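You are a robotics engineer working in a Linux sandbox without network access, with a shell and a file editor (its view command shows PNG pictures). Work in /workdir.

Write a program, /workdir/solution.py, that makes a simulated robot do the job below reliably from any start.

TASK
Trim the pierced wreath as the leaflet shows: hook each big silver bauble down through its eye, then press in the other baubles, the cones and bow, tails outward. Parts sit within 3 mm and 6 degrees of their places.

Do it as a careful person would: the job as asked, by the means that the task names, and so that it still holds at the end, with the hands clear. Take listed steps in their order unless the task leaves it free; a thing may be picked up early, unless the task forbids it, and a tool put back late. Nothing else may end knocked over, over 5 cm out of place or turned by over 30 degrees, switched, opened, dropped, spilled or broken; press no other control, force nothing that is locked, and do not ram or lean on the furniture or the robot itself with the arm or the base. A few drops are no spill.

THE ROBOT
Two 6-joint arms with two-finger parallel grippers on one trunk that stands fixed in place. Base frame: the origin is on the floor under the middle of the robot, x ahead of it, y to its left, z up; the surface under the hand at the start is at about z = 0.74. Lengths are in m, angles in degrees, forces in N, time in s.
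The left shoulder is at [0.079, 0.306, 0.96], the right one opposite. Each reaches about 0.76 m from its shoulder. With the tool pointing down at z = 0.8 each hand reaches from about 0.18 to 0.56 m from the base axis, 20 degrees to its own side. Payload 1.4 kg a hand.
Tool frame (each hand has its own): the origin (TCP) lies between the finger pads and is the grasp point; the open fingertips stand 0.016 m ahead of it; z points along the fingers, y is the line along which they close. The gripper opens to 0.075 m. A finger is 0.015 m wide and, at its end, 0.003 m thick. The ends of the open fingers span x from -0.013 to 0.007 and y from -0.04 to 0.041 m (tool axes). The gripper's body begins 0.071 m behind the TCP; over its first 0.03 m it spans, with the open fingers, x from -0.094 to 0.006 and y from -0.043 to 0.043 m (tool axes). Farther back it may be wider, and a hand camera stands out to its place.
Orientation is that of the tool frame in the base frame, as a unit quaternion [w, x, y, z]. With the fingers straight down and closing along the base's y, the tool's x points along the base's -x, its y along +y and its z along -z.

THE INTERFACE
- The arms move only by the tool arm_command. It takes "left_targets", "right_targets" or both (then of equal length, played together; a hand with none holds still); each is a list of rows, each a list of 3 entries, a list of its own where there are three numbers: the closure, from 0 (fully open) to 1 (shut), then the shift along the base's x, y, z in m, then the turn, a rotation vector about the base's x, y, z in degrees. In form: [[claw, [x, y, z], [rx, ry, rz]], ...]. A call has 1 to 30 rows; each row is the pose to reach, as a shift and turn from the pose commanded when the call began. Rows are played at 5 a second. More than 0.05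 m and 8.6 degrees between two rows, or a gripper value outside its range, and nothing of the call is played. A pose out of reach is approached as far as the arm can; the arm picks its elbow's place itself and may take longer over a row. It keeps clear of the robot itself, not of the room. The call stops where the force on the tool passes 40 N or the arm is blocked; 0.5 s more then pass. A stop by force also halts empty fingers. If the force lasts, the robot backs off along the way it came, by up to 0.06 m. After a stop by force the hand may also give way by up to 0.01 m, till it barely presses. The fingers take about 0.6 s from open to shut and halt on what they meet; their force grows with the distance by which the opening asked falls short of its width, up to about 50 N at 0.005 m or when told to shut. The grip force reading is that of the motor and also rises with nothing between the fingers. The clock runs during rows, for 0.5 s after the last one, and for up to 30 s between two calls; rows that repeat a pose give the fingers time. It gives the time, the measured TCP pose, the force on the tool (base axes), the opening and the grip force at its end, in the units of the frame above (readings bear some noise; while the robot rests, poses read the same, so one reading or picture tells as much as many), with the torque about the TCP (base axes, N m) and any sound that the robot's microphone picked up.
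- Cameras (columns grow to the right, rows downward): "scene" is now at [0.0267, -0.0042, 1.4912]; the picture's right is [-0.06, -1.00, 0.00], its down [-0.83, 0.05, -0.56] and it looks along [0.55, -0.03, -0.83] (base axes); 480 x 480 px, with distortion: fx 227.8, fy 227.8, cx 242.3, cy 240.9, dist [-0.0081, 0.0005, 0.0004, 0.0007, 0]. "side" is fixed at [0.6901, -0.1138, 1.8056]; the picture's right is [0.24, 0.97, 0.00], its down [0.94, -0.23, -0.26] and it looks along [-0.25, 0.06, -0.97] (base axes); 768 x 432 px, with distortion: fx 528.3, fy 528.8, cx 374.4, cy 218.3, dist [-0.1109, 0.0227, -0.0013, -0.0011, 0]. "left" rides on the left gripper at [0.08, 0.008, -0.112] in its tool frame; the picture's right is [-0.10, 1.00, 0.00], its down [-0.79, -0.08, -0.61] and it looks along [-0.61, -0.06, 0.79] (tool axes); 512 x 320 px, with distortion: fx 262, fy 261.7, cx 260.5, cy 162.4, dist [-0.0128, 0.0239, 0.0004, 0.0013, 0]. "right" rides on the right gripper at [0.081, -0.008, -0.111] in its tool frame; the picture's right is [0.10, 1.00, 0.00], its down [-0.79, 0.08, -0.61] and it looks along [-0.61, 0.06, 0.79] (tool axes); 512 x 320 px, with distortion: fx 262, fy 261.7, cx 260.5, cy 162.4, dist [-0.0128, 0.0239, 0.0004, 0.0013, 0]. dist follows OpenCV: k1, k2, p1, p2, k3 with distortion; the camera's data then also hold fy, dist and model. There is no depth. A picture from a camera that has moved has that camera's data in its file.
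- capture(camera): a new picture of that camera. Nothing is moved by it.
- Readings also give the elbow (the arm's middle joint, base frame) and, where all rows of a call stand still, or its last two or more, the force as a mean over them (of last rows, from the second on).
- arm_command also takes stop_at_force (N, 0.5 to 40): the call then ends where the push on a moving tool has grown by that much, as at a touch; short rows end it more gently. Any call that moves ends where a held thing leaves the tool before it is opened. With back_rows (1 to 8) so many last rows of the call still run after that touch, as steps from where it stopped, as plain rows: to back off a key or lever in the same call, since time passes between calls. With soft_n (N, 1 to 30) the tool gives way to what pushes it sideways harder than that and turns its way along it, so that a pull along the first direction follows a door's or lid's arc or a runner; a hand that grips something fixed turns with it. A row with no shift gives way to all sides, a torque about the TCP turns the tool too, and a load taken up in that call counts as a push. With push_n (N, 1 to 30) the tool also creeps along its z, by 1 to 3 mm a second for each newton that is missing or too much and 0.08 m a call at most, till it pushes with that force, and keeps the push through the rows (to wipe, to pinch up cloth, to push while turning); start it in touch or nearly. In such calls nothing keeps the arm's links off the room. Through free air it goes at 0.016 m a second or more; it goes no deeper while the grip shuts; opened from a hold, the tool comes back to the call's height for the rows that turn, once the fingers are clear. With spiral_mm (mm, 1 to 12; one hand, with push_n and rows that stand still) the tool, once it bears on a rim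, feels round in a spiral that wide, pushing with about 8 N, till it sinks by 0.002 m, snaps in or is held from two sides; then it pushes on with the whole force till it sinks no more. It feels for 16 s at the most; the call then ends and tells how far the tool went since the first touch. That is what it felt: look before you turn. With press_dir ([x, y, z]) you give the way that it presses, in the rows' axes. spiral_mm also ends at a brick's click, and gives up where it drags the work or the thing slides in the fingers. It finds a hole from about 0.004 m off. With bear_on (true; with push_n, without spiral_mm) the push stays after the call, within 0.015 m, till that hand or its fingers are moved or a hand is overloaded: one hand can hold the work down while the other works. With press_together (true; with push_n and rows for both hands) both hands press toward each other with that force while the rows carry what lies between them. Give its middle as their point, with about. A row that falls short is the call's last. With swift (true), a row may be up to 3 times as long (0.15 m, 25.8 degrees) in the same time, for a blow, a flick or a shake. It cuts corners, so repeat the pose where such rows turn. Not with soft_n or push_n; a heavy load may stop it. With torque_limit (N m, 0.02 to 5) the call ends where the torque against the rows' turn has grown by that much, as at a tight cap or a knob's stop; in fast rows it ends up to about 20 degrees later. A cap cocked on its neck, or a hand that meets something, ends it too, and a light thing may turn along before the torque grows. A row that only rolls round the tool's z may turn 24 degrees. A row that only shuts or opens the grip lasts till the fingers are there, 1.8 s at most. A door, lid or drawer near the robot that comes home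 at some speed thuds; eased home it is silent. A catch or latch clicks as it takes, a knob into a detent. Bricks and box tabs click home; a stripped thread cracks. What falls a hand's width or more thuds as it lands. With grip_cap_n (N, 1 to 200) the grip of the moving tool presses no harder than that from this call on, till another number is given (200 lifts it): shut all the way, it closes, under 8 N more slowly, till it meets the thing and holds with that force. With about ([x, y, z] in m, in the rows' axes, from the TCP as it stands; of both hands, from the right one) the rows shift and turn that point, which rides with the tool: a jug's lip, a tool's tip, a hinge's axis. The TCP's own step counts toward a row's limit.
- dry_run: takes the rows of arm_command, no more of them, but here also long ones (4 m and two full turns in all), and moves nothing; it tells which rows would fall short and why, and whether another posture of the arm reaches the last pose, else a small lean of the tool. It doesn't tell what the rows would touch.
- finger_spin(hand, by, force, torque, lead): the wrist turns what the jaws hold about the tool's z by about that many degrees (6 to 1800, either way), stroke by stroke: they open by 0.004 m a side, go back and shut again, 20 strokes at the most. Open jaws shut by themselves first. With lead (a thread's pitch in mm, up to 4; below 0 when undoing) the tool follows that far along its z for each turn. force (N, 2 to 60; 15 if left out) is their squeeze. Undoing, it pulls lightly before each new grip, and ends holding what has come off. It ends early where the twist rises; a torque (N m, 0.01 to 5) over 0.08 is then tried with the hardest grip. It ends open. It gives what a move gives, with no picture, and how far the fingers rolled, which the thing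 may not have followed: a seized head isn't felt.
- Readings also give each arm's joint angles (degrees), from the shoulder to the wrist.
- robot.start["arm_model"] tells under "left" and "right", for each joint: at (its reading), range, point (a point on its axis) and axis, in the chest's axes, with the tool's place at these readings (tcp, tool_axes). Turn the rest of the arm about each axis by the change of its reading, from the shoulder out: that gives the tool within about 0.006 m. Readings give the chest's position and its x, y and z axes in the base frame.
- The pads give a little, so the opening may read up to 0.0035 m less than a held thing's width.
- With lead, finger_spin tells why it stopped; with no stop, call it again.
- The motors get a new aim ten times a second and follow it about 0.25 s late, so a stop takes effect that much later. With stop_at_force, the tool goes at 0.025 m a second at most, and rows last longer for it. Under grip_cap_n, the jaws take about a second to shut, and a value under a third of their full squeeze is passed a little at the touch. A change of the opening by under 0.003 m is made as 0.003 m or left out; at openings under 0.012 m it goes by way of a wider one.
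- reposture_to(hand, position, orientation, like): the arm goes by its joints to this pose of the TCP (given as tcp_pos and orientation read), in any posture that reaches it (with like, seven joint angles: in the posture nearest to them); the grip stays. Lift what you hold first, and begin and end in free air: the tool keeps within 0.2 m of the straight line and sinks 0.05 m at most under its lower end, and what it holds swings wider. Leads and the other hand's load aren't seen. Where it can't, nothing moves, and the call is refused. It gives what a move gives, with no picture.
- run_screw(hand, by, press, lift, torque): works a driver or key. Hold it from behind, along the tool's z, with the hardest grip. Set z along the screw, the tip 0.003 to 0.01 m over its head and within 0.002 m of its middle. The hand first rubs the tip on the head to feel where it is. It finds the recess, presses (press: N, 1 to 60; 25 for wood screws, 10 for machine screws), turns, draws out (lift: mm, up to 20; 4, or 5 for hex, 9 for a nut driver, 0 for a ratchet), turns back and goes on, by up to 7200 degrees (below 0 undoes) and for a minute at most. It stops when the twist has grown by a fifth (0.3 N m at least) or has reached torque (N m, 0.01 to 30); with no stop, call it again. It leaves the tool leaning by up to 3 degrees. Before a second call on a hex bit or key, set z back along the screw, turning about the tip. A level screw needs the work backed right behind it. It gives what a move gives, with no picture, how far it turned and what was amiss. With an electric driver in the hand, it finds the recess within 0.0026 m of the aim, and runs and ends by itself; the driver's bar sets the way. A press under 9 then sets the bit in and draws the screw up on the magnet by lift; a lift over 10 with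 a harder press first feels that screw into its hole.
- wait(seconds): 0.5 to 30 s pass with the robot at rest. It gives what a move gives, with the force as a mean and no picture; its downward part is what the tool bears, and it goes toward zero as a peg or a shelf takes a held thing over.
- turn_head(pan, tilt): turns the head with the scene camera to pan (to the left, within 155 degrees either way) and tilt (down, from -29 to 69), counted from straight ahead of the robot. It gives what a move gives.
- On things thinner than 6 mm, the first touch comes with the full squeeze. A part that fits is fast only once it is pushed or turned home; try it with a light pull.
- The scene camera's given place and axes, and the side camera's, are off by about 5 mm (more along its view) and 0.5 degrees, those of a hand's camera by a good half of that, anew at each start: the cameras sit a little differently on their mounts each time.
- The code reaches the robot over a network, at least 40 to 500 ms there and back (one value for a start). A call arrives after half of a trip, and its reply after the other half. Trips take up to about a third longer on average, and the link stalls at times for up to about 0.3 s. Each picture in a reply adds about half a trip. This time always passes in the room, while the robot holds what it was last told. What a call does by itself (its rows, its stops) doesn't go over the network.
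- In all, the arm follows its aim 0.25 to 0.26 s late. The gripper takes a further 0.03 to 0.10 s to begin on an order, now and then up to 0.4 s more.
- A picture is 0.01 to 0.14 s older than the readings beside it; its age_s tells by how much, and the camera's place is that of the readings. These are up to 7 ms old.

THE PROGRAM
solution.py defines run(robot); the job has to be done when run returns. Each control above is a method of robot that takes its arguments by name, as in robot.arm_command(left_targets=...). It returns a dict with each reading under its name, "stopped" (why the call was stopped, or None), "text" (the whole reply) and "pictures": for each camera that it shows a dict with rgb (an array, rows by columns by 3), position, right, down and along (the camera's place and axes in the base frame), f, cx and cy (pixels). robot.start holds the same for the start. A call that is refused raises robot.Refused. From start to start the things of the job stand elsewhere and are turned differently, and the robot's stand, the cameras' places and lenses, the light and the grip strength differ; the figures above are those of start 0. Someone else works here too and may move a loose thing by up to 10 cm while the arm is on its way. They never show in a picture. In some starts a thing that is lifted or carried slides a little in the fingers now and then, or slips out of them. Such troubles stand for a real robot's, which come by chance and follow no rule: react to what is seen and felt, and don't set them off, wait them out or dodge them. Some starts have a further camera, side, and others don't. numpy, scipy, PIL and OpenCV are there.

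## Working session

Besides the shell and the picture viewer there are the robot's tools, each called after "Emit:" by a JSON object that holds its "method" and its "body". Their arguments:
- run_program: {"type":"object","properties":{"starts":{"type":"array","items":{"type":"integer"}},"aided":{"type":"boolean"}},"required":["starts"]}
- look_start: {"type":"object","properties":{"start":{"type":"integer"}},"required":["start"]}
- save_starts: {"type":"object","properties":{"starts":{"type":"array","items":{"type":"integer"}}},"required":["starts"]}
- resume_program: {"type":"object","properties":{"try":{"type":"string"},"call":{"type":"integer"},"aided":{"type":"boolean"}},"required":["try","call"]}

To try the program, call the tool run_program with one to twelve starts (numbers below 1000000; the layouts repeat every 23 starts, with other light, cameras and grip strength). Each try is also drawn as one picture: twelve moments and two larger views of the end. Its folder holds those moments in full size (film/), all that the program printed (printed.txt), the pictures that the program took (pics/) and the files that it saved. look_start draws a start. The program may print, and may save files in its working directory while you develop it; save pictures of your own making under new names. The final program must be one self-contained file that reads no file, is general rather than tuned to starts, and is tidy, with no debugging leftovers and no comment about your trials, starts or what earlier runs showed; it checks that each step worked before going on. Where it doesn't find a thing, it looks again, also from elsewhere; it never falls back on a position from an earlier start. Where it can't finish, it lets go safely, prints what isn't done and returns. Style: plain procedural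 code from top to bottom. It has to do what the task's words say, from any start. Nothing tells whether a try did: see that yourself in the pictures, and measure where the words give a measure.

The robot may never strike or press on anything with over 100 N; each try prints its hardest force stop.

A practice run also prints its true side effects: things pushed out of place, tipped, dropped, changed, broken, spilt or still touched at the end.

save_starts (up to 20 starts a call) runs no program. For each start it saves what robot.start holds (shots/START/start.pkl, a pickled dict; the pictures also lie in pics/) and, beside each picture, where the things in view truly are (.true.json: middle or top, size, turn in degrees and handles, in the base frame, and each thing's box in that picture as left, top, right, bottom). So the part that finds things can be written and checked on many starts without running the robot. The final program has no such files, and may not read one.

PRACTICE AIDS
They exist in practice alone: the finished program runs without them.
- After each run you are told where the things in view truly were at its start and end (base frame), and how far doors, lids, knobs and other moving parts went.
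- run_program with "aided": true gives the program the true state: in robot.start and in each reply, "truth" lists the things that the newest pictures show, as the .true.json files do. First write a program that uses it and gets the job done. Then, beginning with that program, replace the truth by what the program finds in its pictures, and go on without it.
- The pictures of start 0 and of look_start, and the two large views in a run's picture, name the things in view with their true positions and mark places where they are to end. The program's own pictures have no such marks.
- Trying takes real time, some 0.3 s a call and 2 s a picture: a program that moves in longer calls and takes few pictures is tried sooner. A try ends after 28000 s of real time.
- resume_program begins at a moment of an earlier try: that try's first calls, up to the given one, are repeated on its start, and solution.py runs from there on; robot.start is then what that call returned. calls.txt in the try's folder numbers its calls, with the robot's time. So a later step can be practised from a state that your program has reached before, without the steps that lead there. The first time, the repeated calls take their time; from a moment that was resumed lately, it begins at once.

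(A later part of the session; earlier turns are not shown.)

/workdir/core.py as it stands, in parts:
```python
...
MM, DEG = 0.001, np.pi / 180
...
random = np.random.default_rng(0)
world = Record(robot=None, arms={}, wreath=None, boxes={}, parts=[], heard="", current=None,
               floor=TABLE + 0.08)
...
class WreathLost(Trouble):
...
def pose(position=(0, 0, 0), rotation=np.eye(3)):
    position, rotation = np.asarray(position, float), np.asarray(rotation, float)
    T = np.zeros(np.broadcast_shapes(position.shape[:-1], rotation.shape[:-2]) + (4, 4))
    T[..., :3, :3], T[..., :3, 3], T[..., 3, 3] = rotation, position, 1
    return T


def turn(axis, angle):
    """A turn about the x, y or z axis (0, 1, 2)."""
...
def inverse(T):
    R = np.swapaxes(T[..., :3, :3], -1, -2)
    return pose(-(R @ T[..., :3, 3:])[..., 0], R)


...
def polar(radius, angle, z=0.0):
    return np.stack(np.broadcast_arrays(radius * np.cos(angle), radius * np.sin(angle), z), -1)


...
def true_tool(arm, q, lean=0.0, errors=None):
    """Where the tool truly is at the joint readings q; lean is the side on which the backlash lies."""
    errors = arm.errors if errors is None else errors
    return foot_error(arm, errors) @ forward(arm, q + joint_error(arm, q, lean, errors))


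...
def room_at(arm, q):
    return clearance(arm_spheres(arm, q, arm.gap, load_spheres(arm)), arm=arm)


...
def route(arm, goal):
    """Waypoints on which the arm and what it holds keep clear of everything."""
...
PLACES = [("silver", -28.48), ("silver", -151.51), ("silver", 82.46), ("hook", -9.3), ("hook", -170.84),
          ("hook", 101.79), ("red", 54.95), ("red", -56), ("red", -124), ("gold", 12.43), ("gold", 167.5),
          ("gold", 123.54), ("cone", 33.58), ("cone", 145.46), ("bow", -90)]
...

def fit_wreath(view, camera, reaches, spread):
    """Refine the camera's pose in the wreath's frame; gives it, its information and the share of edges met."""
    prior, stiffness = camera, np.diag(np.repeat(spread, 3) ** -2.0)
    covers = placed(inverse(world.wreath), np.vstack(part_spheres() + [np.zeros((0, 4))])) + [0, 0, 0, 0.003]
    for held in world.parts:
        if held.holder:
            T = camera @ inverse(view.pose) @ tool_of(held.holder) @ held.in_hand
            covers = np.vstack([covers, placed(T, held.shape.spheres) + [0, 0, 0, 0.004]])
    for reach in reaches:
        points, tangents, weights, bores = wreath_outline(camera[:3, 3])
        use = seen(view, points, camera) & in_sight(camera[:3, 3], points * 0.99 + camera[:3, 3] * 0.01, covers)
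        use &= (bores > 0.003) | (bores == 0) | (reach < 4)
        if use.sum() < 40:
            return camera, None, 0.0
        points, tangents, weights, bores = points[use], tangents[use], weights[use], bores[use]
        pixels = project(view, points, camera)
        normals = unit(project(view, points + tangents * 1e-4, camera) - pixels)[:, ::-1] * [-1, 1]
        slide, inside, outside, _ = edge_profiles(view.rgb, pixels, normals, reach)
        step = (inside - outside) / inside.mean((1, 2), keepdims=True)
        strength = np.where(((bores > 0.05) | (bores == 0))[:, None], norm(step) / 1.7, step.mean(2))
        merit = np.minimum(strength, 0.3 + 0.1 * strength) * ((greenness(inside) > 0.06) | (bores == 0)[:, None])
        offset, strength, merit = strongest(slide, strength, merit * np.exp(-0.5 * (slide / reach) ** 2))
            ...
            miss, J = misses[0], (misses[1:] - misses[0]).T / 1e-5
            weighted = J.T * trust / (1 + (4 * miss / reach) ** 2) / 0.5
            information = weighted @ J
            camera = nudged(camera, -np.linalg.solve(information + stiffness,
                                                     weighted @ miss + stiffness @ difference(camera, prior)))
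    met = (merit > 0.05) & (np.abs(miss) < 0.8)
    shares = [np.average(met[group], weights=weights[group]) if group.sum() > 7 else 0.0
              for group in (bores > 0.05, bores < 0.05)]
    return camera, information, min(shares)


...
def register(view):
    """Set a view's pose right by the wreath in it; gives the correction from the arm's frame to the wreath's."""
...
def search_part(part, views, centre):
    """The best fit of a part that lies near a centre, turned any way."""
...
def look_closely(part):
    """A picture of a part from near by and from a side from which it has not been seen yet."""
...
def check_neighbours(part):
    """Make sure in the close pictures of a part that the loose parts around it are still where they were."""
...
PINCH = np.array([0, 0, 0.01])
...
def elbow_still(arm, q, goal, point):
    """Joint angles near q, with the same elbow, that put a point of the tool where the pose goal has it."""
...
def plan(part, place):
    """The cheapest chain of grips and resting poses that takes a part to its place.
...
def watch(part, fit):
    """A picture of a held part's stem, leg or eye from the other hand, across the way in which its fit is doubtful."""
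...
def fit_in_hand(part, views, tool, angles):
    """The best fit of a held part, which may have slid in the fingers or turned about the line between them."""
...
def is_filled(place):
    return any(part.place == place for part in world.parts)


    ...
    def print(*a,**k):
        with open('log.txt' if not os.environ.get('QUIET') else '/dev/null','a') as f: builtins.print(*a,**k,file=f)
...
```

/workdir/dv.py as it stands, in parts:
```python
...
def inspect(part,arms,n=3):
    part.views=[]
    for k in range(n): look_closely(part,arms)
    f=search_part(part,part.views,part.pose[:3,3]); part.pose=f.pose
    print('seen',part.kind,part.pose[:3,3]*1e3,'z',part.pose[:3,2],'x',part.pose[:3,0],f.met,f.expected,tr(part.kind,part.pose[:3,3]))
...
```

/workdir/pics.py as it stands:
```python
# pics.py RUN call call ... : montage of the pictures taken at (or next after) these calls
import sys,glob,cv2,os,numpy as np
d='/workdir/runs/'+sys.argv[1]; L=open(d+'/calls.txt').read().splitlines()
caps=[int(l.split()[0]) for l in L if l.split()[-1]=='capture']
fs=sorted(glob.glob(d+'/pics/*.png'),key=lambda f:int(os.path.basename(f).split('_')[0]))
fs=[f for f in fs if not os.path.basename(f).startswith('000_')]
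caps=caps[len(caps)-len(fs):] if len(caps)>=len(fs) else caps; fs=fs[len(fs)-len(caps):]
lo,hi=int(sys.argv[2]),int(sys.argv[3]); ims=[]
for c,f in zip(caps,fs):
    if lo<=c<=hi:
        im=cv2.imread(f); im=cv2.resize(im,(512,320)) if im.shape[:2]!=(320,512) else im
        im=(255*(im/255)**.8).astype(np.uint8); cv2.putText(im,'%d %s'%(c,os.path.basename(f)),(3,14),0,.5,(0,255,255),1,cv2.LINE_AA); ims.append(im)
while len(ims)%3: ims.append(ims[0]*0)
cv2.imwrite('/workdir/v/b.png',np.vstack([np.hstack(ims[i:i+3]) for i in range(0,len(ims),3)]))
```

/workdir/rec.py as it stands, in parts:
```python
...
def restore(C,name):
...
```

```bash
cd /workdir; ls runs/036_start10/*.pkl | xargs -n1 basename | tr '\n' ' '; cat > t30.py <<'E'
import os; os.environ['QUIET']='1'
import sys; sys.path.insert(0,'/workdir')
import core as C, rec
from core import *
import builtins; P=builtins.print
def show(ck,d):
    x=rec.restore(C,'runs/036_start10/'+d); part=x[0]; qs=[(v.arm.name,v.q) for v in part.views]
    rec.restore(C,'runs/036_start10/'+ck)
    arm=world.arms[qs[0][0]]; goal=qs[0][1]
    P('from',arm.q/DEG,'to',goal/DEG,'gap',arm.gap)
    W=route(arm,goal); q=arm.q
    for w in W:
        P(' waypoint',w/DEG)
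        path=np.linspace(q,w,24); q=w
        for a,r in zip(path,room_at(arm,path)): T=true_tool(arm,a); P('   ',T[:3,3]*1e3,T[:3,2],'room %.1f'%(r*1e3))
    for p in world.parts: P(p.kind,p.place,p.pose[:3,3]*1e3)
    P(world.wreath[:3,3])
import glob
show('ck_819.pkl',os.path.basename(sorted(glob.glob('runs/036_start10/d_08[23]*seen*'))[0]))
E
python3 t30.py
```

```text
ck_1006.pkl ck_1020.pkl ck_1064.pkl ck_1102.pkl ck_1124.pkl ck_1148.pkl ck_1181.pkl ck_452.pkl ck_487.pkl ck_526.pkl ck_573.pkl ck_598.pkl ck_644.pkl ck_672.pkl ck_699.pkl ck_737.pkl ck_778.pkl ck_819.pkl ck_851.pkl ck_876.pkl ck_902.pkl ck_925.pkl ck_931.pkl ck_940.pkl ck_947.pkl ck_953.pkl ck_959.pkl ck_966.pkl ck_974.pkl ck_982.pkl ck_990.pkl ck_996.pkl d_0430_seen_hook.pkl d_0457_seen_hook.pkl d_0475_hand_hook.pkl d_0491_seen_hook.pkl d_0513_hand_hook.pkl d_0536_seen_hook.pkl d_0555_hand_hook.pkl d_0578_seen_hook.pkl d_0605_seen_red.pkl d_0622_hand_red.pkl d_0651_seen_red.pkl d_0680_hand_red.pkl d_0705_seen_red.pkl d_0718_hand_red.pkl d_0743_seen_gold.pkl d_0758_hand_gold.pkl d_0789_seen_gold.pkl d_0805_hand_gold.pkl d_0827_seen_gold.pkl d_0860_hand_gold.pkl d_0880_seen_cone.pkl d_0892_hand_cone.pkl d_0908_seen_cone.pkl d_1032_seen_cone.pkl d_1051_hand_cone.pkl d_1069_seen_cone.pkl d_1086_hand_cone.pkl d_1115_seen_cone.pkl d_1135_seen_cone.pkl d_1152_seen_bow.pkl d_1163_hand_bow.pkl from [  35.33   35.46   95.11   29.      8.53 -100.42] to [ 11.58  18.44 126.24  42.92 -14.69  42.98] gap 0.0465
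 waypoint [ 23.35  17.98  96.33  59.25  -3.07 -28.61]
    [420.76  31.62 842.14] [ 0.21  0.29 -0.93] room 19.6
    [419.56  24.24 844.84] [ 0.21  0.27 -0.94] room 19.3
    [418.23  16.74 847.58] [ 0.21  0.26 -0.94] room 20.7
    [416.78   9.12 850.35] [ 0.21  0.24 -0.95] room 23.8
    [415.22   1.38 853.17] [ 0.21  0.23 -0.95] room 28.5
    [413.53  -6.47 856.03] [ 0.21  0.21 -0.95] room 34.3
    [411.74 -14.42 858.94] [ 0.21  0.2  -0.96] room 41.1
    [409.83 -22.47 861.91] [ 0.2   0.18 -0.96] room 45.0
    [407.81 -30.61 864.95] [ 0.2   0.17 -0.96] room 45.0
    [405.68 -38.83 868.04] [ 0.2   0.16 -0.97] room 45.0
    [403.46 -47.14 871.21] [ 0.2   0.14 -0.97] room 45.0
    [401.13 -55.52 874.45] [ 0.19  0.13 -0.97] room 45.0
    [398.7  -63.96 877.77] [ 0.19  0.11 -0.98] room 45.0
    [396.18 -72.46 881.16] [ 0.19  0.1  -0.98] room 45.0
    [393.57 -81.01 884.64] [ 0.18  0.08 -0.98] room 45.0
    [390.87 -89.6  888.2 ] [ 0.18  0.07 -0.98] room 45.0
    [388.08 -98.23 891.84] [ 0.17  0.06 -0.98] room 45.0
    [ 385.22 -106.88  895.57] [ 0.17  0.04 -0.98] room 45.0
    [ 382.27 -115.55  899.38] [ 0.17  0.03 -0.99] room 45.0
    [ 379.25 -124.23  903.28] [ 0.16  0.01 -0.99] room 45.0
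    [ 376.16 -132.9   907.27] [ 0.15  0.   -0.99] room 45.0
    [ 373.   -141.57  911.34] [ 0.15 -0.01 -0.99] room 45.0
    [ 369.78 -150.23  915.5 ] [ 0.14 -0.03 -0.99] room 45.0
    [ 366.5  -158.85  919.74] [ 0.14 -0.04 -0.99] room 45.0
 waypoint [ 11.58  18.44 126.24  42.92 -14.69  42.98]
    [ 366.5  -158.85  919.74] [ 0.14 -0.04 -0.99] room 45.0
    [ 364.79 -166.75  914.2 ] [ 0.13 -0.05 -0.99] room 45.0
    [ 362.96 -174.67  908.82] [ 0.12 -0.07 -0.99] room 45.0
    [ 361.03 -182.59  903.58] [ 0.12 -0.08 -0.99] room 45.0
    [ 358.98 -190.5   898.48] [ 0.11 -0.09 -0.99] room 45.0
    [ 356.84 -198.4   893.53] [ 0.1  -0.11 -0.99] room 45.0
    [ 354.59 -206.28  888.72] [ 0.09 -0.12 -0.99] room 45.0
    [ 352.24 -214.12  884.05] [ 0.09 -0.13 -0.99] room 45.0
    [ 349.79 -221.91  879.52] [ 0.08 -0.14 -0.99] room 45.0
    [ 347.24 -229.66  875.14] [ 0.07 -0.15 -0.99] room 45.0
    [ 344.6  -237.33  870.88] [ 0.06 -0.17 -0.98] room 45.0
    [ 341.87 -244.94  866.76] [ 0.05 -0.18 -0.98] room 45.0
    [ 339.05 -252.46  862.78] [ 0.04 -0.19 -0.98] room 45.0
    [ 336.14 -259.9   858.91] [ 0.04 -0.2  -0.98] room 45.0
    [ 333.14 -267.23  855.17] [ 0.03 -0.21 -0.98] room 45.0
    [ 330.05 -274.46  851.55] [ 0.02 -0.22 -0.97] room 45.0
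    [ 326.88 -281.57  848.05] [ 0.01 -0.24 -0.97] room 45.0
    [ 323.63 -288.56  844.65] [-0.   -0.25 -0.97] room 45.0
    [ 320.29 -295.42  841.37] [-0.01 -0.26 -0.97] room 43.7
    [ 316.87 -302.15  838.18] [-0.02 -0.27 -0.96] room 41.0
    [ 313.37 -308.73  835.09] [-0.03 -0.28 -0.96] room 40.0
    [ 309.79 -315.17  832.09] [-0.04 -0.29 -0.96] room 40.8
    [ 306.13 -321.44  829.19] [-0.05 -0.3  -0.95] room 37.3
    [ 302.38 -327.56  826.36] [-0.06 -0.31 -0.95] room 32.5
silver 1 [361.29  22.96 791.4 ]
silver 0 [ 372.02 -173.63  791.4 ]
silver 2 [531.66 -81.05 791.4 ]
hook 4 [403.71  41.93 784.5 ]
hook 3 [ 415.47 -178.85  785.2 ]
hook 5 [535.62 -38.48 784.5 ]
red 7 [ 330.69 -140.01  789.5 ]
red 6 [ 515.04 -131.66  789.5 ]
red 8 [323.87 -14.94 789.5 ]
gold 10 [438.25  38.08 789.5 ]
gold None [ 340.14 -392.42  788.17]
gold 9 [ 450.02 -180.32  789.5 ]
cone None [ 435.48 -493.18  753.12]
cone None [ 514.82 -475.65  750.75]
bow None [ 515.43 -355.86  778.65]
[ 0.42 -0.07  0.77]
```

```bash
cd /workdir; python3 -c "import threadpoolctl" ; python3 -c "import numpy as np, cv2; print(np.__version__, cv2.__version__, cv2.getNumThreads())"; env | grep -i thread; nproc; grep STEP runs/036_start10/log.txt runs/035_start10/log.txt runs/034_start10/log.txt | cut -d: -f2 | tr '\n' ';'; cat t18.py t8.py; ls runs/036_start10 | grep -v -e pkl -e png
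```

```text
2.3.5 4.12.0 2
2
STEP place 4 n 426 t 0;STEP place 5 n 452 t 913;STEP place 5 n 487 t 976;STEP place 5 n 526 t 1054;STEP place 5 n 573 t 1141;STEP place 6 n 598 t 1189;STEP place 7 n 644 t 1273;STEP place 7 n 672 t 1341;STEP place 8 n 699 t 1390;STEP place 9 n 737 t 1459;STEP place 10 n 778 t 1535;STEP place 11 n 819 t 1617;STEP place 11 n 851 t 1697;STEP place 12 n 876 t 1748;STEP place 12 n 902 t 1805;STEP place 12 n 925 t 1858;STEP place 12 n 931 t 1870;STEP place 12 n 940 t 1887;STEP place 12 n 947 t 1905;STEP place 12 n 953 t 1918;STEP place 12 n 959 t 1930;STEP place 12 n 966 t 1944;STEP place 12 n 974 t 1958;STEP place 12 n 982 t 1973;STEP place 12 n 990 t 1987;STEP place 12 n 996 t 2000;STEP place 12 n 1006 t 2016;STEP place 13 n 1026 t 2063;STEP place 13 n 1064 t 2143;STEP place 13 n 1102 t 2223;STEP place 13 n 1124 t 2275;STEP place 14 n 1148 t 2332;STEP place 4 n 349 t 0;STEP place 4 n 383 t 773;STEP place 4 n 426 t 863;STEP place 4 n 436 t 883;STEP place 4 n 459 t 934;STEP place 4 n 463 t 942;STEP place 4 n 472 t 956;STEP place 4 n 479 t 968;STEP place 5 n 604 t 1203;STEP 0 307;from dv import *
rec.restore(C,f'runs/016_start10/ck.pkl')
O=pickle.load(open('v/layouts.pkl','rb'))
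def layout(s,upto):
    L,world.wreath,world.boxes,E=O[s]; world.parts=[new_part(*x) for x in L]
    for place,(kind,ang) in enumerate(PLACES[:upto]):
        p=[p for p in world.parts if p.kind==kind and p.place is None][0]; p.place=place; p.pose=goals(place)[0]
if __name__=='__main__':
  for s in (10,0,3):
    layout(s,3); p=[p for p in world.parts if p.kind=='hook'][0]
    R=stations(p); G,W=sample_grips(p.shape); G=G[W>.015]; W=W[W>.015]
    ang=np.arctan2(-G[:,2,2],np.abs(G[:,1,2]))/DEG   # tilt toward the legs when lying
    cam=np.sign(-G[:,2,0]*0+G[:,2,0])  # camera on the bead's side
    for name,sel in (('up',R[:,2,2]>.9),('lying table',(R[:,2,2]<.1)&(R[:,2,3]<.76)),('lying board',(R[:,2,2]<.1)&(R[:,2,3]>.76))):
        Q=R[sel][:120]
        for arm in world.arms.values():
            r,g=np.indices((len(Q),len(G))).reshape(2,-1); T=Q[r]@G[g]; ok=(T[:,2,2]<-.3)&np.isfinite(strain(joints_for(arm,T))); r,g=r[ok],g[ok]
            c=crowding(arm,p,Q[r],G[g],W[g],np.full(len(g),PLAY)); f=np.isfinite(c)
            for sg in (1,-1):
                m=cam[g]==sg
                print(s,name,len(Q),arm.name,sg,'reach',np.histogram(ang[g][m],np.arange(20,75,5))[0],'free',np.histogram(ang[g][m&f],np.arange(20,75,5))[0])
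from t18 import *
for s in map(int,sys.argv[1].split(',')):
    layout(s,0)
    for place,(kind,ang) in enumerate(PLACES):
        p=[p for p in world.parts if p.kind==kind and p.place is None][0]
        if len(sys.argv)<3 or kind in sys.argv[2]:
            t0=time.time(); say(s,place,kind,p.pose[:2,3],end=''); L=plan(p,place); say('\033[A' if 0 else '',end='')
            if '-t' in sys.argv: say('%.1fs'%(time.time()-t0))
        p.place=place; p.pose=goals(place)[0]
calls.txt
film
log.txt
pics
printed.txt
solution.pyTraceback (most recent call last):
  File "<string>", line 1, in <module>
    import threadpoolctl
ModuleNotFoundError: No module named 'threadpoolctl'
```

```bash
cd /workdir; cat > t31.py <<'E'
import os; os.environ['QUIET']='1'
import sys,time,glob; sys.path.insert(0,'/workdir')
import core as C, rec
from core import *
import builtins; P=builtins.print
def tm(name,f):
    a,b=time.process_time(),time.time()
    try: f()
    except Trouble as t: P(t)
    P('  %-22s cpu %.2f wall %.2f'%(name,time.process_time()-a,time.time()-b))
C.follow=lambda arm,w:None
for f in ['d_0457_seen_hook','d_0651_seen_red','d_0880_seen_cone','d_1152_seen_bow']:
    part=rec.restore(C,'runs/036_start10/%s.pkl'%f)[0]; V=list(part.views); C.look=lambda arm=None:V[-1]; P(f,len(V))
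    for a in world.arms.values(): a.view=V[-1]
    tm('search_part',lambda:search_part(part,V,part.pose[:3,3]))
    tm('look_closely',lambda:look_closely(part)); part.views=V
    tm('check_neighbours',lambda:check_neighbours(part))
    place=[i for i,(k,_) in enumerate(PLACES) if k==part.kind and not is_filled(i)][0]
    tm('plan',lambda:plan(part,place))
for f in ['d_0513_hand_hook','d_0622_hand_red','d_0892_hand_cone','d_1163_hand_bow']:
    part,T,tool,_=rec.restore(C,'runs/036_start10/%s.pkl'%f); V=list(part.views); C.look=lambda arm=None:V[-1]; P(f,len(V))
    tm('fit_in_hand',lambda:fit_in_hand(part,V,tool,[0, 9, -9, 18, -18, 30, -30, 44, -44])); fit=fit_in_hand(part,V,tool,[0])
    tm('watch',lambda:watch(part,fit))
    tm('register',lambda:register(V[0]))
    tm('route',lambda:route(part.holder,part.holder.park))
    tm('glide',lambda:[elbow_still(part.holder,part.holder.q,tool,PINCH) for _ in range(8)])
E
python3 t31.py
```

```text
d_0457_seen_hook 2
  search_part            cpu 0.37 wall 0.33
  look_closely           cpu 0.37 wall 0.19
  check_neighbours       cpu 0.00 wall 0.00
  plan                   cpu 3.93 wall 2.38
d_0651_seen_red 3
  search_part            cpu 0.25 wall 0.18
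  look_closely           cpu 0.27 wall 0.14
  check_neighbours       cpu 0.10 wall 0.05
  plan                   cpu 1.13 wall 0.68
d_0880_seen_cone 2
  search_part            cpu 0.19 wall 0.16
  look_closely           cpu 0.17 wall 0.09
  check_neighbours       cpu 0.05 wall 0.02
  plan                   cpu 4.82 wall 4.05
d_1152_seen_bow 2
  search_part            cpu 0.27 wall 0.26
  look_closely           cpu 0.17 wall 0.09
  check_neighbours       cpu 0.00 wall 0.00
  plan                   cpu 0.61 wall 0.34
d_0513_hand_hook 3
  fit_in_hand            cpu 0.26 wall 0.19
  watch                  cpu 3.22 wall 1.63
  register               cpu 0.02 wall 0.01
  route                  cpu 0.04 wall 0.02
  glide                  cpu 0.03 wall 0.01
d_0622_hand_red 3
  fit_in_hand            cpu 0.08 wall 0.04
  watch                  cpu 1.08 wall 0.56
  register               cpu 0.02 wall 0.01
  route                  cpu 0.03 wall 0.01
  glide                  cpu 0.03 wall 0.01
d_0892_hand_cone 2
  fit_in_hand            cpu 0.22 wall 0.15
  watch                  cpu 0.32 wall 0.17
the wreath is not made out where it was
  register               cpu 0.01 wall 0.00
  route                  cpu 0.02 wall 0.01
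  glide                  cpu 0.03 wall 0.02
d_1163_hand_bow 2
  fit_in_hand            cpu 0.08 wall 0.04
  watch                  cpu 5.14 wall 2.59
  register               cpu 0.03 wall 0.01
  route                  cpu 0.17 wall 0.09
  glide                  cpu 0.03 wall 0.02
```

```bash
cd /workdir; cat o.py; cat > t32.py <<'E'
import os; os.environ['QUIET']='1'
import sys,time,glob; sys.path.insert(0,'/workdir')
import core as C, rec
from core import *
import builtins; P=builtins.print
import inspect
src=inspect.getsource(C.fit_wreath).replace("    return camera, information, min(shares)","    return camera, information, min(shares), Record(pixels=pixels,found=found,miss=miss,merit=merit,strength=strength,bores=bores,weights=weights,met=met)").replace("None, 0.0","None, 0.0, None").replace('def fit_wreath','def fw')
exec(src,C.__dict__)
ims=[];rng=np.random.default_rng(0)
for f in sorted(glob.glob('runs/036_start10/d_*hand*.pkl')):
    part,T,tool,_=rec.restore(C,f)
    for v in part.views:
        cam=inverse(world.wreath)@v.pose
        def stats(cam):
            c,_,s,r=C.fw(v,cam,(5,3,2,2),(.4*MM,.06*DEG))
            if r is None: return None,[0]*6
            o=[]
            for th in (.05,.12,.2):
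                m=(r.merit>.05)&(r.strength>th)&(np.abs(r.miss)<.8)
                o+=[np.average(m[g],weights=r.weights[g]) if g.sum()>3 else np.nan for g in (r.bores>.05,r.bores<.05)]
            return r,o
        r,o=stats(cam)
        F=np.array([stats(pose(polar(rng.uniform(.005,.03),rng.uniform(0,7)))@turn(2,rng.normal()*5*DEG)@cam)[1] for _ in range(12)])
        P(f[-20:],v.arm.name[0],(r.bores>.05).sum() if r else 0,(r.bores<.05).sum() if r else 0,np.array(o),'false',np.nanmax(F.reshape(-1,3,2).min(2),0))
        if r and min(o[:2])<.6:
            im=np.clip(v.rgb-12,0,255).astype(np.uint8)[...,::-1].copy()
            for p,m in zip(r.pixels,r.met): cv2.circle(im,tuple(np.round(p*16).astype(int)),14,(0,255,0) if m else (0,0,255),-1,cv2.LINE_AA,4)
            ims.append(im)
ims=ims[:9]
while len(ims)%3: ims.append(ims[0]*0)
cv2.imwrite('v/a.png',np.vstack([np.hstack(ims[i:i+3]) for i in range(0,len(ims),3)]))
E
python3 t32.py 2>&1 | grep -v Warn
```

```text
# offline helpers
import sys; sys.path.insert(0,'/workdir')
import core as C, rec, pickle
from core import *
def load(d,name='tr.pkl'):
    x=rec.restore(C,f'/workdir/runs/{d}/{name}'); return x
def img(v): return np.ascontiguousarray((255*np.clip((v.rgb-12)/255,0,1)**.8*(.7+.3*v.free[...,None])).astype(np.uint8))
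def dots(im,px,c=(0,255,0),k=1,r=.6):
    for x in px: cv2.circle(im,tuple(np.round((x+.5)*k*16-8).astype(int)),int(r*16),c,-1,cv2.LINE_AA,4)
def crop(v,part,poses,size=300,half=.055):
    T=poses[0]; u=project(v,T[None,:3,3])[0]; r=half/norm(T[:3,3]-v.pose[:3,3])*v.focal[0]; k=size/2/r; M=np.array([[k,0,size/2-k*u[0]],[0,k,size/2-k*u[1]]])
    c=cv2.warpAffine(img(v),M,(size,size),flags=cv2.INTER_CUBIC)
    for T,col in zip(poses,((0,255,0),(255,0,255),(0,255,255))):
        p,n,_=outline(part.shape,v,T)
        if len(p): dots(c,project(v,carry(T,p))@M[:,:2].T+M[:,2],col)
    return c
def save(name,im): cv2.imwrite('/workdir/v/'+name+'.png',im[:,:,::-1])
d_0475_hand_hook.pkl l 0 0 [0 0 0 0 0 0] false [0.06 0.06 0.  ]
d_0475_hand_hook.pkl r 92 50 [0.81 0.8  0.76 0.8  0.73 0.79] false [0.18 0.09 0.06]
d_0513_hand_hook.pkl r 79 43 [0.93 0.56 0.92 0.56 0.92 0.56] false [0.1  0.07 0.06]
d_0513_hand_hook.pkl l 37 26 [0.85 0.8  0.59 0.8  0.4  0.77] false [0.29 0.29 0.2 ]
d_0513_hand_hook.pkl l 112 88 [0.81 0.67 0.75 0.66 0.68 0.64] false [0.38 0.36 0.34]
d_0555_hand_hook.pkl r 69 40 [0.83 1.   0.81 1.   0.79 1.  ] false [0.18 0.09 0.09]
d_0555_hand_hook.pkl l 130 85 [0.91 0.64 0.87 0.63 0.79 0.58] false [0.15 0.11 0.08]
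/d_0622_hand_red.pkl r 85 80 [0.93 0.7  0.93 0.68 0.93 0.67] false [0.12 0.12 0.11]
/d_0622_hand_red.pkl l 97 70 [0.84 0.65 0.79 0.65 0.68 0.61] false [0.23 0.15 0.12]
/d_0622_hand_red.pkl l 89 103 [0.79 0.72 0.75 0.71 0.57 0.68] false [0.25 0.17 0.15]
/d_0680_hand_red.pkl r 66 24 [0.9  1.   0.9  1.   0.86 1.  ] false [0.14 0.04 0.02]
/d_0680_hand_red.pkl l 138 105 [0.89 0.74 0.88 0.74 0.77 0.71] false [0.19 0.11 0.11]
/d_0680_hand_red.pkl l 56 64 [0.75 0.78 0.61 0.74 0.52 0.67] false [0.31 0.27 0.25]
/d_0718_hand_red.pkl r 115 94 [0.79 0.59 0.75 0.59 0.59 0.56] false [0.28 0.21 0.16]
/d_0718_hand_red.pkl l 151 123 [0.8  0.66 0.8  0.65 0.71 0.62] false [0.18 0.16 0.14]
d_0758_hand_gold.pkl r 56 9 [0.75 0.49 0.75 0.49 0.75 0.49] false [0.13 0.11 0.05]
d_0758_hand_gold.pkl l 67 71 [0.8  0.65 0.74 0.6  0.58 0.56] false [0.35 0.22 0.2 ]
d_0758_hand_gold.pkl l 93 81 [0.56 0.56 0.54 0.51 0.52 0.47] false [0.19 0.12 0.08]
d_0805_hand_gold.pkl r 61 24 [0.82 0.87 0.82 0.79 0.82 0.66] false [0.19 0.1  0.04]
d_0805_hand_gold.pkl l 43 23 [0.85 0.36 0.68 0.36 0.67 0.29] false [0.25 0.2  0.13]
d_0805_hand_gold.pkl l 147 167 [0.87 0.59 0.85 0.53 0.78 0.48] false [0.24 0.15 0.13]
d_0860_hand_gold.pkl r 70 20 [0.89 0.66 0.85 0.66 0.8  0.66] false [0.21 0.15 0.15]
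d_0860_hand_gold.pkl l 129 148 [0.82 0.6  0.78 0.6  0.74 0.53] false [0.27 0.25 0.24]
d_0860_hand_gold.pkl l 104 147 [0.65 0.59 0.65 0.59 0.6  0.56] false [0.35 0.32 0.28]
d_0892_hand_cone.pkl r 0 0 [0 0 0 0 0 0] false [0 0 0]
d_0892_hand_cone.pkl l 0 0 [0 0 0 0 0 0] false [0 0 0]
d_1051_hand_cone.pkl l 0 0 [0 0 0 0 0 0] false [0 0 0]
d_1051_hand_cone.pkl r 0 0 [0 0 0 0 0 0] false [0 0 0]
d_1086_hand_cone.pkl l 27 50 [0.95 0.52 0.86 0.5  0.86 0.5 ] false [0.28 0.28 0.28]
d_1086_hand_cone.pkl r 74 103 [0.79 0.58 0.79 0.57 0.76 0.51] false [0.26 0.2  0.18]
d_1086_hand_cone.pkl r 63 55 [0.78 0.36 0.78 0.34 0.78 0.3 ] false [0.47 0.42 0.4 ]
/d_1163_hand_bow.pkl r 65 44 [0.84 0.8  0.84 0.78 0.8  0.67] false [0.27 0.25 0.21]
/d_1163_hand_bow.pkl l 74 136 [0.75 0.61 0.7  0.58 0.7  0.49] false [0.33 0.29 0.21]
```

View /workdir/v/a.png

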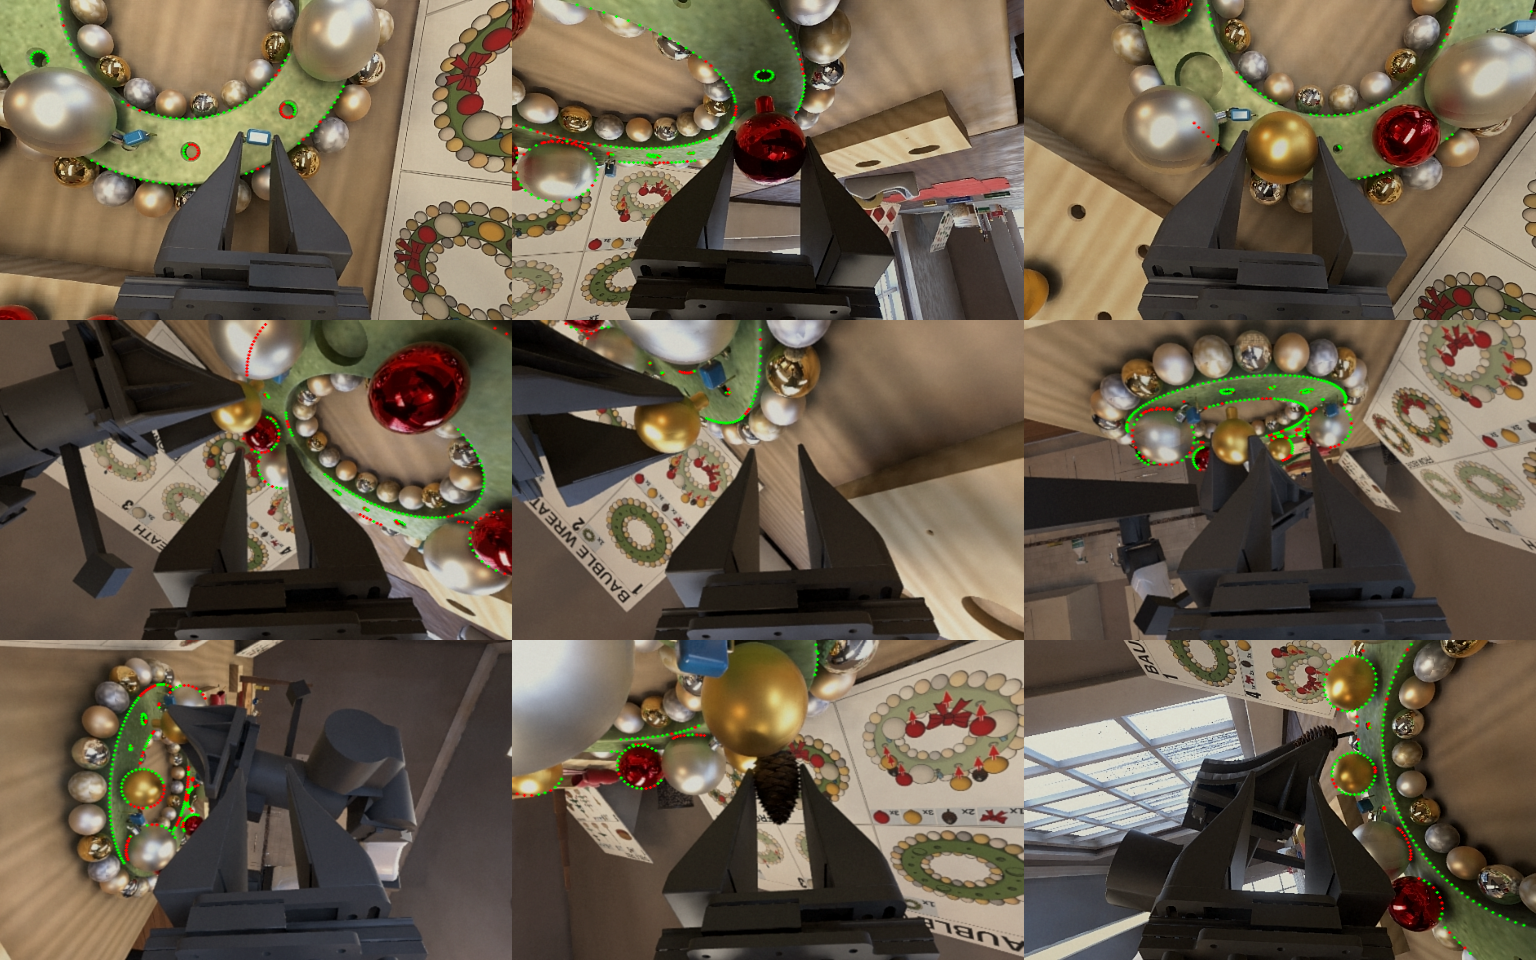

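```bash
cd /workdir; python3 pics.py 036_start10 575 682; grep -n "" runs/036_start10/log.txt | sed -n '/STEP place 5 n 573/,/STEP place 8/p' | cut -c1-220
```

```text
64:STEP place 5 n 573 t 1141
65:  register right 0.74 [-0.18  0.02 -0.35 -0.01 -0.01 -0.04]
66:  register right 0.81 [-0.96  0.33 -0.08  0.03  0.05  0.02]
67:  examine hook [535.23 -38.3  790.38] z [-0.1  -0.06  0.99] [56. 18.  9.] [74. 20.  9.] ('TRUE', [0.534, -0.036, 0.776], -97.0, 0)
68:  off [ 0.88  0.09  5.87  3.14 -6.07  1.62] True
69:  register right 0.82 [-0.63  0.38  0.44  0.05  0.03  0.02]
70:  before the grip [-0.63  0.14 -0.02  0.09  0.11 -0.14] [17.  2.  0.] [30.  3.  0.]
71:   poke from [-1.61 -0.76 -3.9  -0.28  0.74  0.07] t=1174 n=589 tool [533.89 -37.93 818.15] F [0.9 0.6 0.2] gap 0.0 []
72:   press 8 t=1182 n=594 tool [532.46 -38.74 806.08] F [1.1 0.4 7.5] gap 0.0 ['snap']
73:STEP place 6 n 598 t 1189
74:  examine red [ 402.56 -319.33  787.81] z [-0.21  0.41  0.89] [148.   0.] [153.   0.] ('TRUE', [0.404, -0.316, 0.782], -90.0, 0)
75:  examine red [ 402.55 -319.33  787.95] z [-0.21  0.41  0.89] [217.   0.] [226.   3.] ('TRUE', [0.404, -0.316, 0.782], -90.0, 0)
76:  off [-105.72 -189.34   -1.56    0.      0.      0.  ] False
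77:  plan cost 2.02 rounds 1 edges 104194 legs [('R', 41, 9, -1000, 1.0), ('R', 41, 9, 0, 1.0)]
78:  before the grip [ 0.79  0.01 -0.   -0.04 -0.02 -0.01] [75.  0.] [80.  0.]
79:   at grip [-0.48  0.05 -0.44  0.03 -0.1   0.47] t=1220 n=612 tool [ 402.52 -318.99  797.1 ] F [ 1.5 -0.3 -0.8] gap 49.7 ['snap']
80:   closed on 40.6 t=1222 n=613 tool [ 402.32 -318.95  797.12] F [-2.  -0.1  0.1] gap 40.6 ['snap']
81:  register right 0.66 [ 0.1  -0.92 -0.34 -0.05  0.   -0.05]
82:  register left 0.65 [ 0.07  0.64 -0.5   0.09 -0.   -0.02]
83:  in hand [-0.63  0.12  0.86 -0.97 -2.29  0.41] [53. 15.] [60. 16.] [ 0 15] doubt [0.61 2.24] ('TRUE', [0.342, -0.316, 0.782], -90.0, 0)
84:  register left 0.71 [-0.6  -0.51 -0.48 -0.    0.04 -0.06]
85:  in hand [-0.73  0.18  1.07  2.04  0.11  1.25] [80. 29.] [88. 34.] [ 0 15 14] doubt [0.49 0.98] ('TRUE', [0.342, -0.316, 0.782], -90.0, 0)
86:   above [-0.6  -0.08 -0.1  -0.01  0.63  0.32] t=1249 n=629 tool [ 508.92 -131.99  814.52] F [-4.4 -1.5 -0.7] gap 40.6 []
87:   sunk [-0.7   0.37  1.72  0.04  0.51  0.4 ] stays 1.3 t=1253 n=632 tool [ 507.85 -132.95  808.23] F [-8.4 -2.2  2.2] gap 40.6 []
88:   bears 2.0 [ 0.48 -0.03 -5.63 -0.12  0.3   0.34] t=1256 n=634 tool [ 506.82 -132.67  804.99] F [-0.7  0.4  2.2] gap 40.6 []
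89:   bears 4.0 [ 1.04 -0.07  0.33 -0.07 -0.02  0.33] t=1259 n=636 tool [ 506.5  -132.59  799.04] F [1.1 0.  6.8] gap 40.6 []
90:   press 8 t=1261 n=637 tool [ 506.27 -132.58  798.1 ] F [ 3.6  1.9 11.9] gap 40.6 []
91:   press 14 t=1262 n=638 tool [ 506.05 -132.46  796.1 ] F [ 3.4  2.  16.5] gap 40.6 ['snap']
92:  left at [-0.7   0.57 -0.57  0.25 -0.1  -0.32]
93:STEP place 7 n 644 t 1273
94:  examine red [ 340.76 -319.75  788.31] z [-0.41 -0.19  0.89] [138.   0.] [146.   2.] ('TRUE', [0.342, -0.316, 0.782], -90.0, 0)
95:  examine red [ 340.53 -320.37  788.11] z [-0.41 -0.19  0.89] [214.   0.] [226.   1.] ('TRUE', [0.342, -0.316, 0.782], -90.0, 0)
96:  off [  16.8  -192.75   -1.4     0.      0.      0.  ] False
97:  plan cost 2.02 rounds 1 edges 129866 legs [('R', 41, 10, -1000, 1.0), ('R', 41, 10, 0, 1.0)]
98:  before the grip [ 0.49  0.42 -0.05 -0.01  0.01  0.01] [62.  0.] [80.  0.]
99:   at grip [ 0.08 -0.03  0.68 -0.09 -0.2   0.04] t=1306 n=659 tool [ 339.85 -320.28  794.35] F [ 0.6  0.2 -1.1] gap 49.5 ['snap']
100:   closed on 40.6 t=1307 n=660 tool [ 339.6  -320.2   794.33] F [-1.1  0.  -0.6] gap 40.6 ['snap']
101:  register right 0.00 [-0.9  -0.68 -0.06 -0.05  0.06  0.02]
102:the wreath is not made out where it was
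103:  wreath again 0.8047740835464621 [421.15 -73.01]
104:  wreath again 0.7720694645441389 [419.99 -72.42]
105:STEP place 7 n 672 t 1341
106:  plan cost 1.03 rounds 1 edges 139398 legs [('R', 41, 10, 0, 1.0)]
107:  register right 0.92 [-0.39 -1.72 -0.43 -0.1   0.04 -0.02]
108:  register left 0.74 [ 0.27 -1.09  1.04 -0.08 -0.04 -0.03]
109:  in hand [ 0.3   0.27  0.73 -2.12 -1.38 -2.33] [55. 12.] [60. 13.] [ 0 12] doubt [0.7 1.9] ('TRUE', [0.33, -0.448, 0.758], 75.0, 58)
110:  register left 0.76 [ 0.26 -0.52  0.65 -0.06  0.02  0.04]
111:  in hand [ 0.32  0.28  0.81 -1.11  0.65 -3.74] [61. 22.] [66. 22.] [ 0 12 10] doubt [0.68 0.96] ('TRUE', [0.33, -0.448, 0.758], 75.0, 58)
112:   above [ 0.49  0.26  0.06  0.23 -0.32  0.09] t=1370 n=686 tool [ 332.5  -139.02  811.4 ] F [-0.4 -0.9 -0.8] gap 40.6 []
113:   sunk [ 0.51  0.17  2.28  0.28 -0.43  0.07] stays 0.7 t=1374 n=689 tool [ 330.85 -140.34  804.62] F [-4.1 -2.4  3.2] gap 40.6 []
114:   bears 2.0 [-0.5   0.03 -0.9   0.53 -0.48  0.19] t=1377 n=691 tool [ 331.9  -140.03  797.19] F [0.1 0.2 3. ] gap 40.6 []
115:   press 8 t=1379 n=692 tool [ 332.38 -139.43  796.17] F [-0.7 -0.3  9.9] gap 40.6 []
116:   press 14 t=1380 n=693 tool [ 331.94 -139.35  794.55] F [-0.9 -0.2 16.7] gap 40.6 ['snap']
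117:  left at [ 0.12  0.36 -0.26 -0.36  0.64 -0.26]
118:STEP place 8 n 699 t 1390
```

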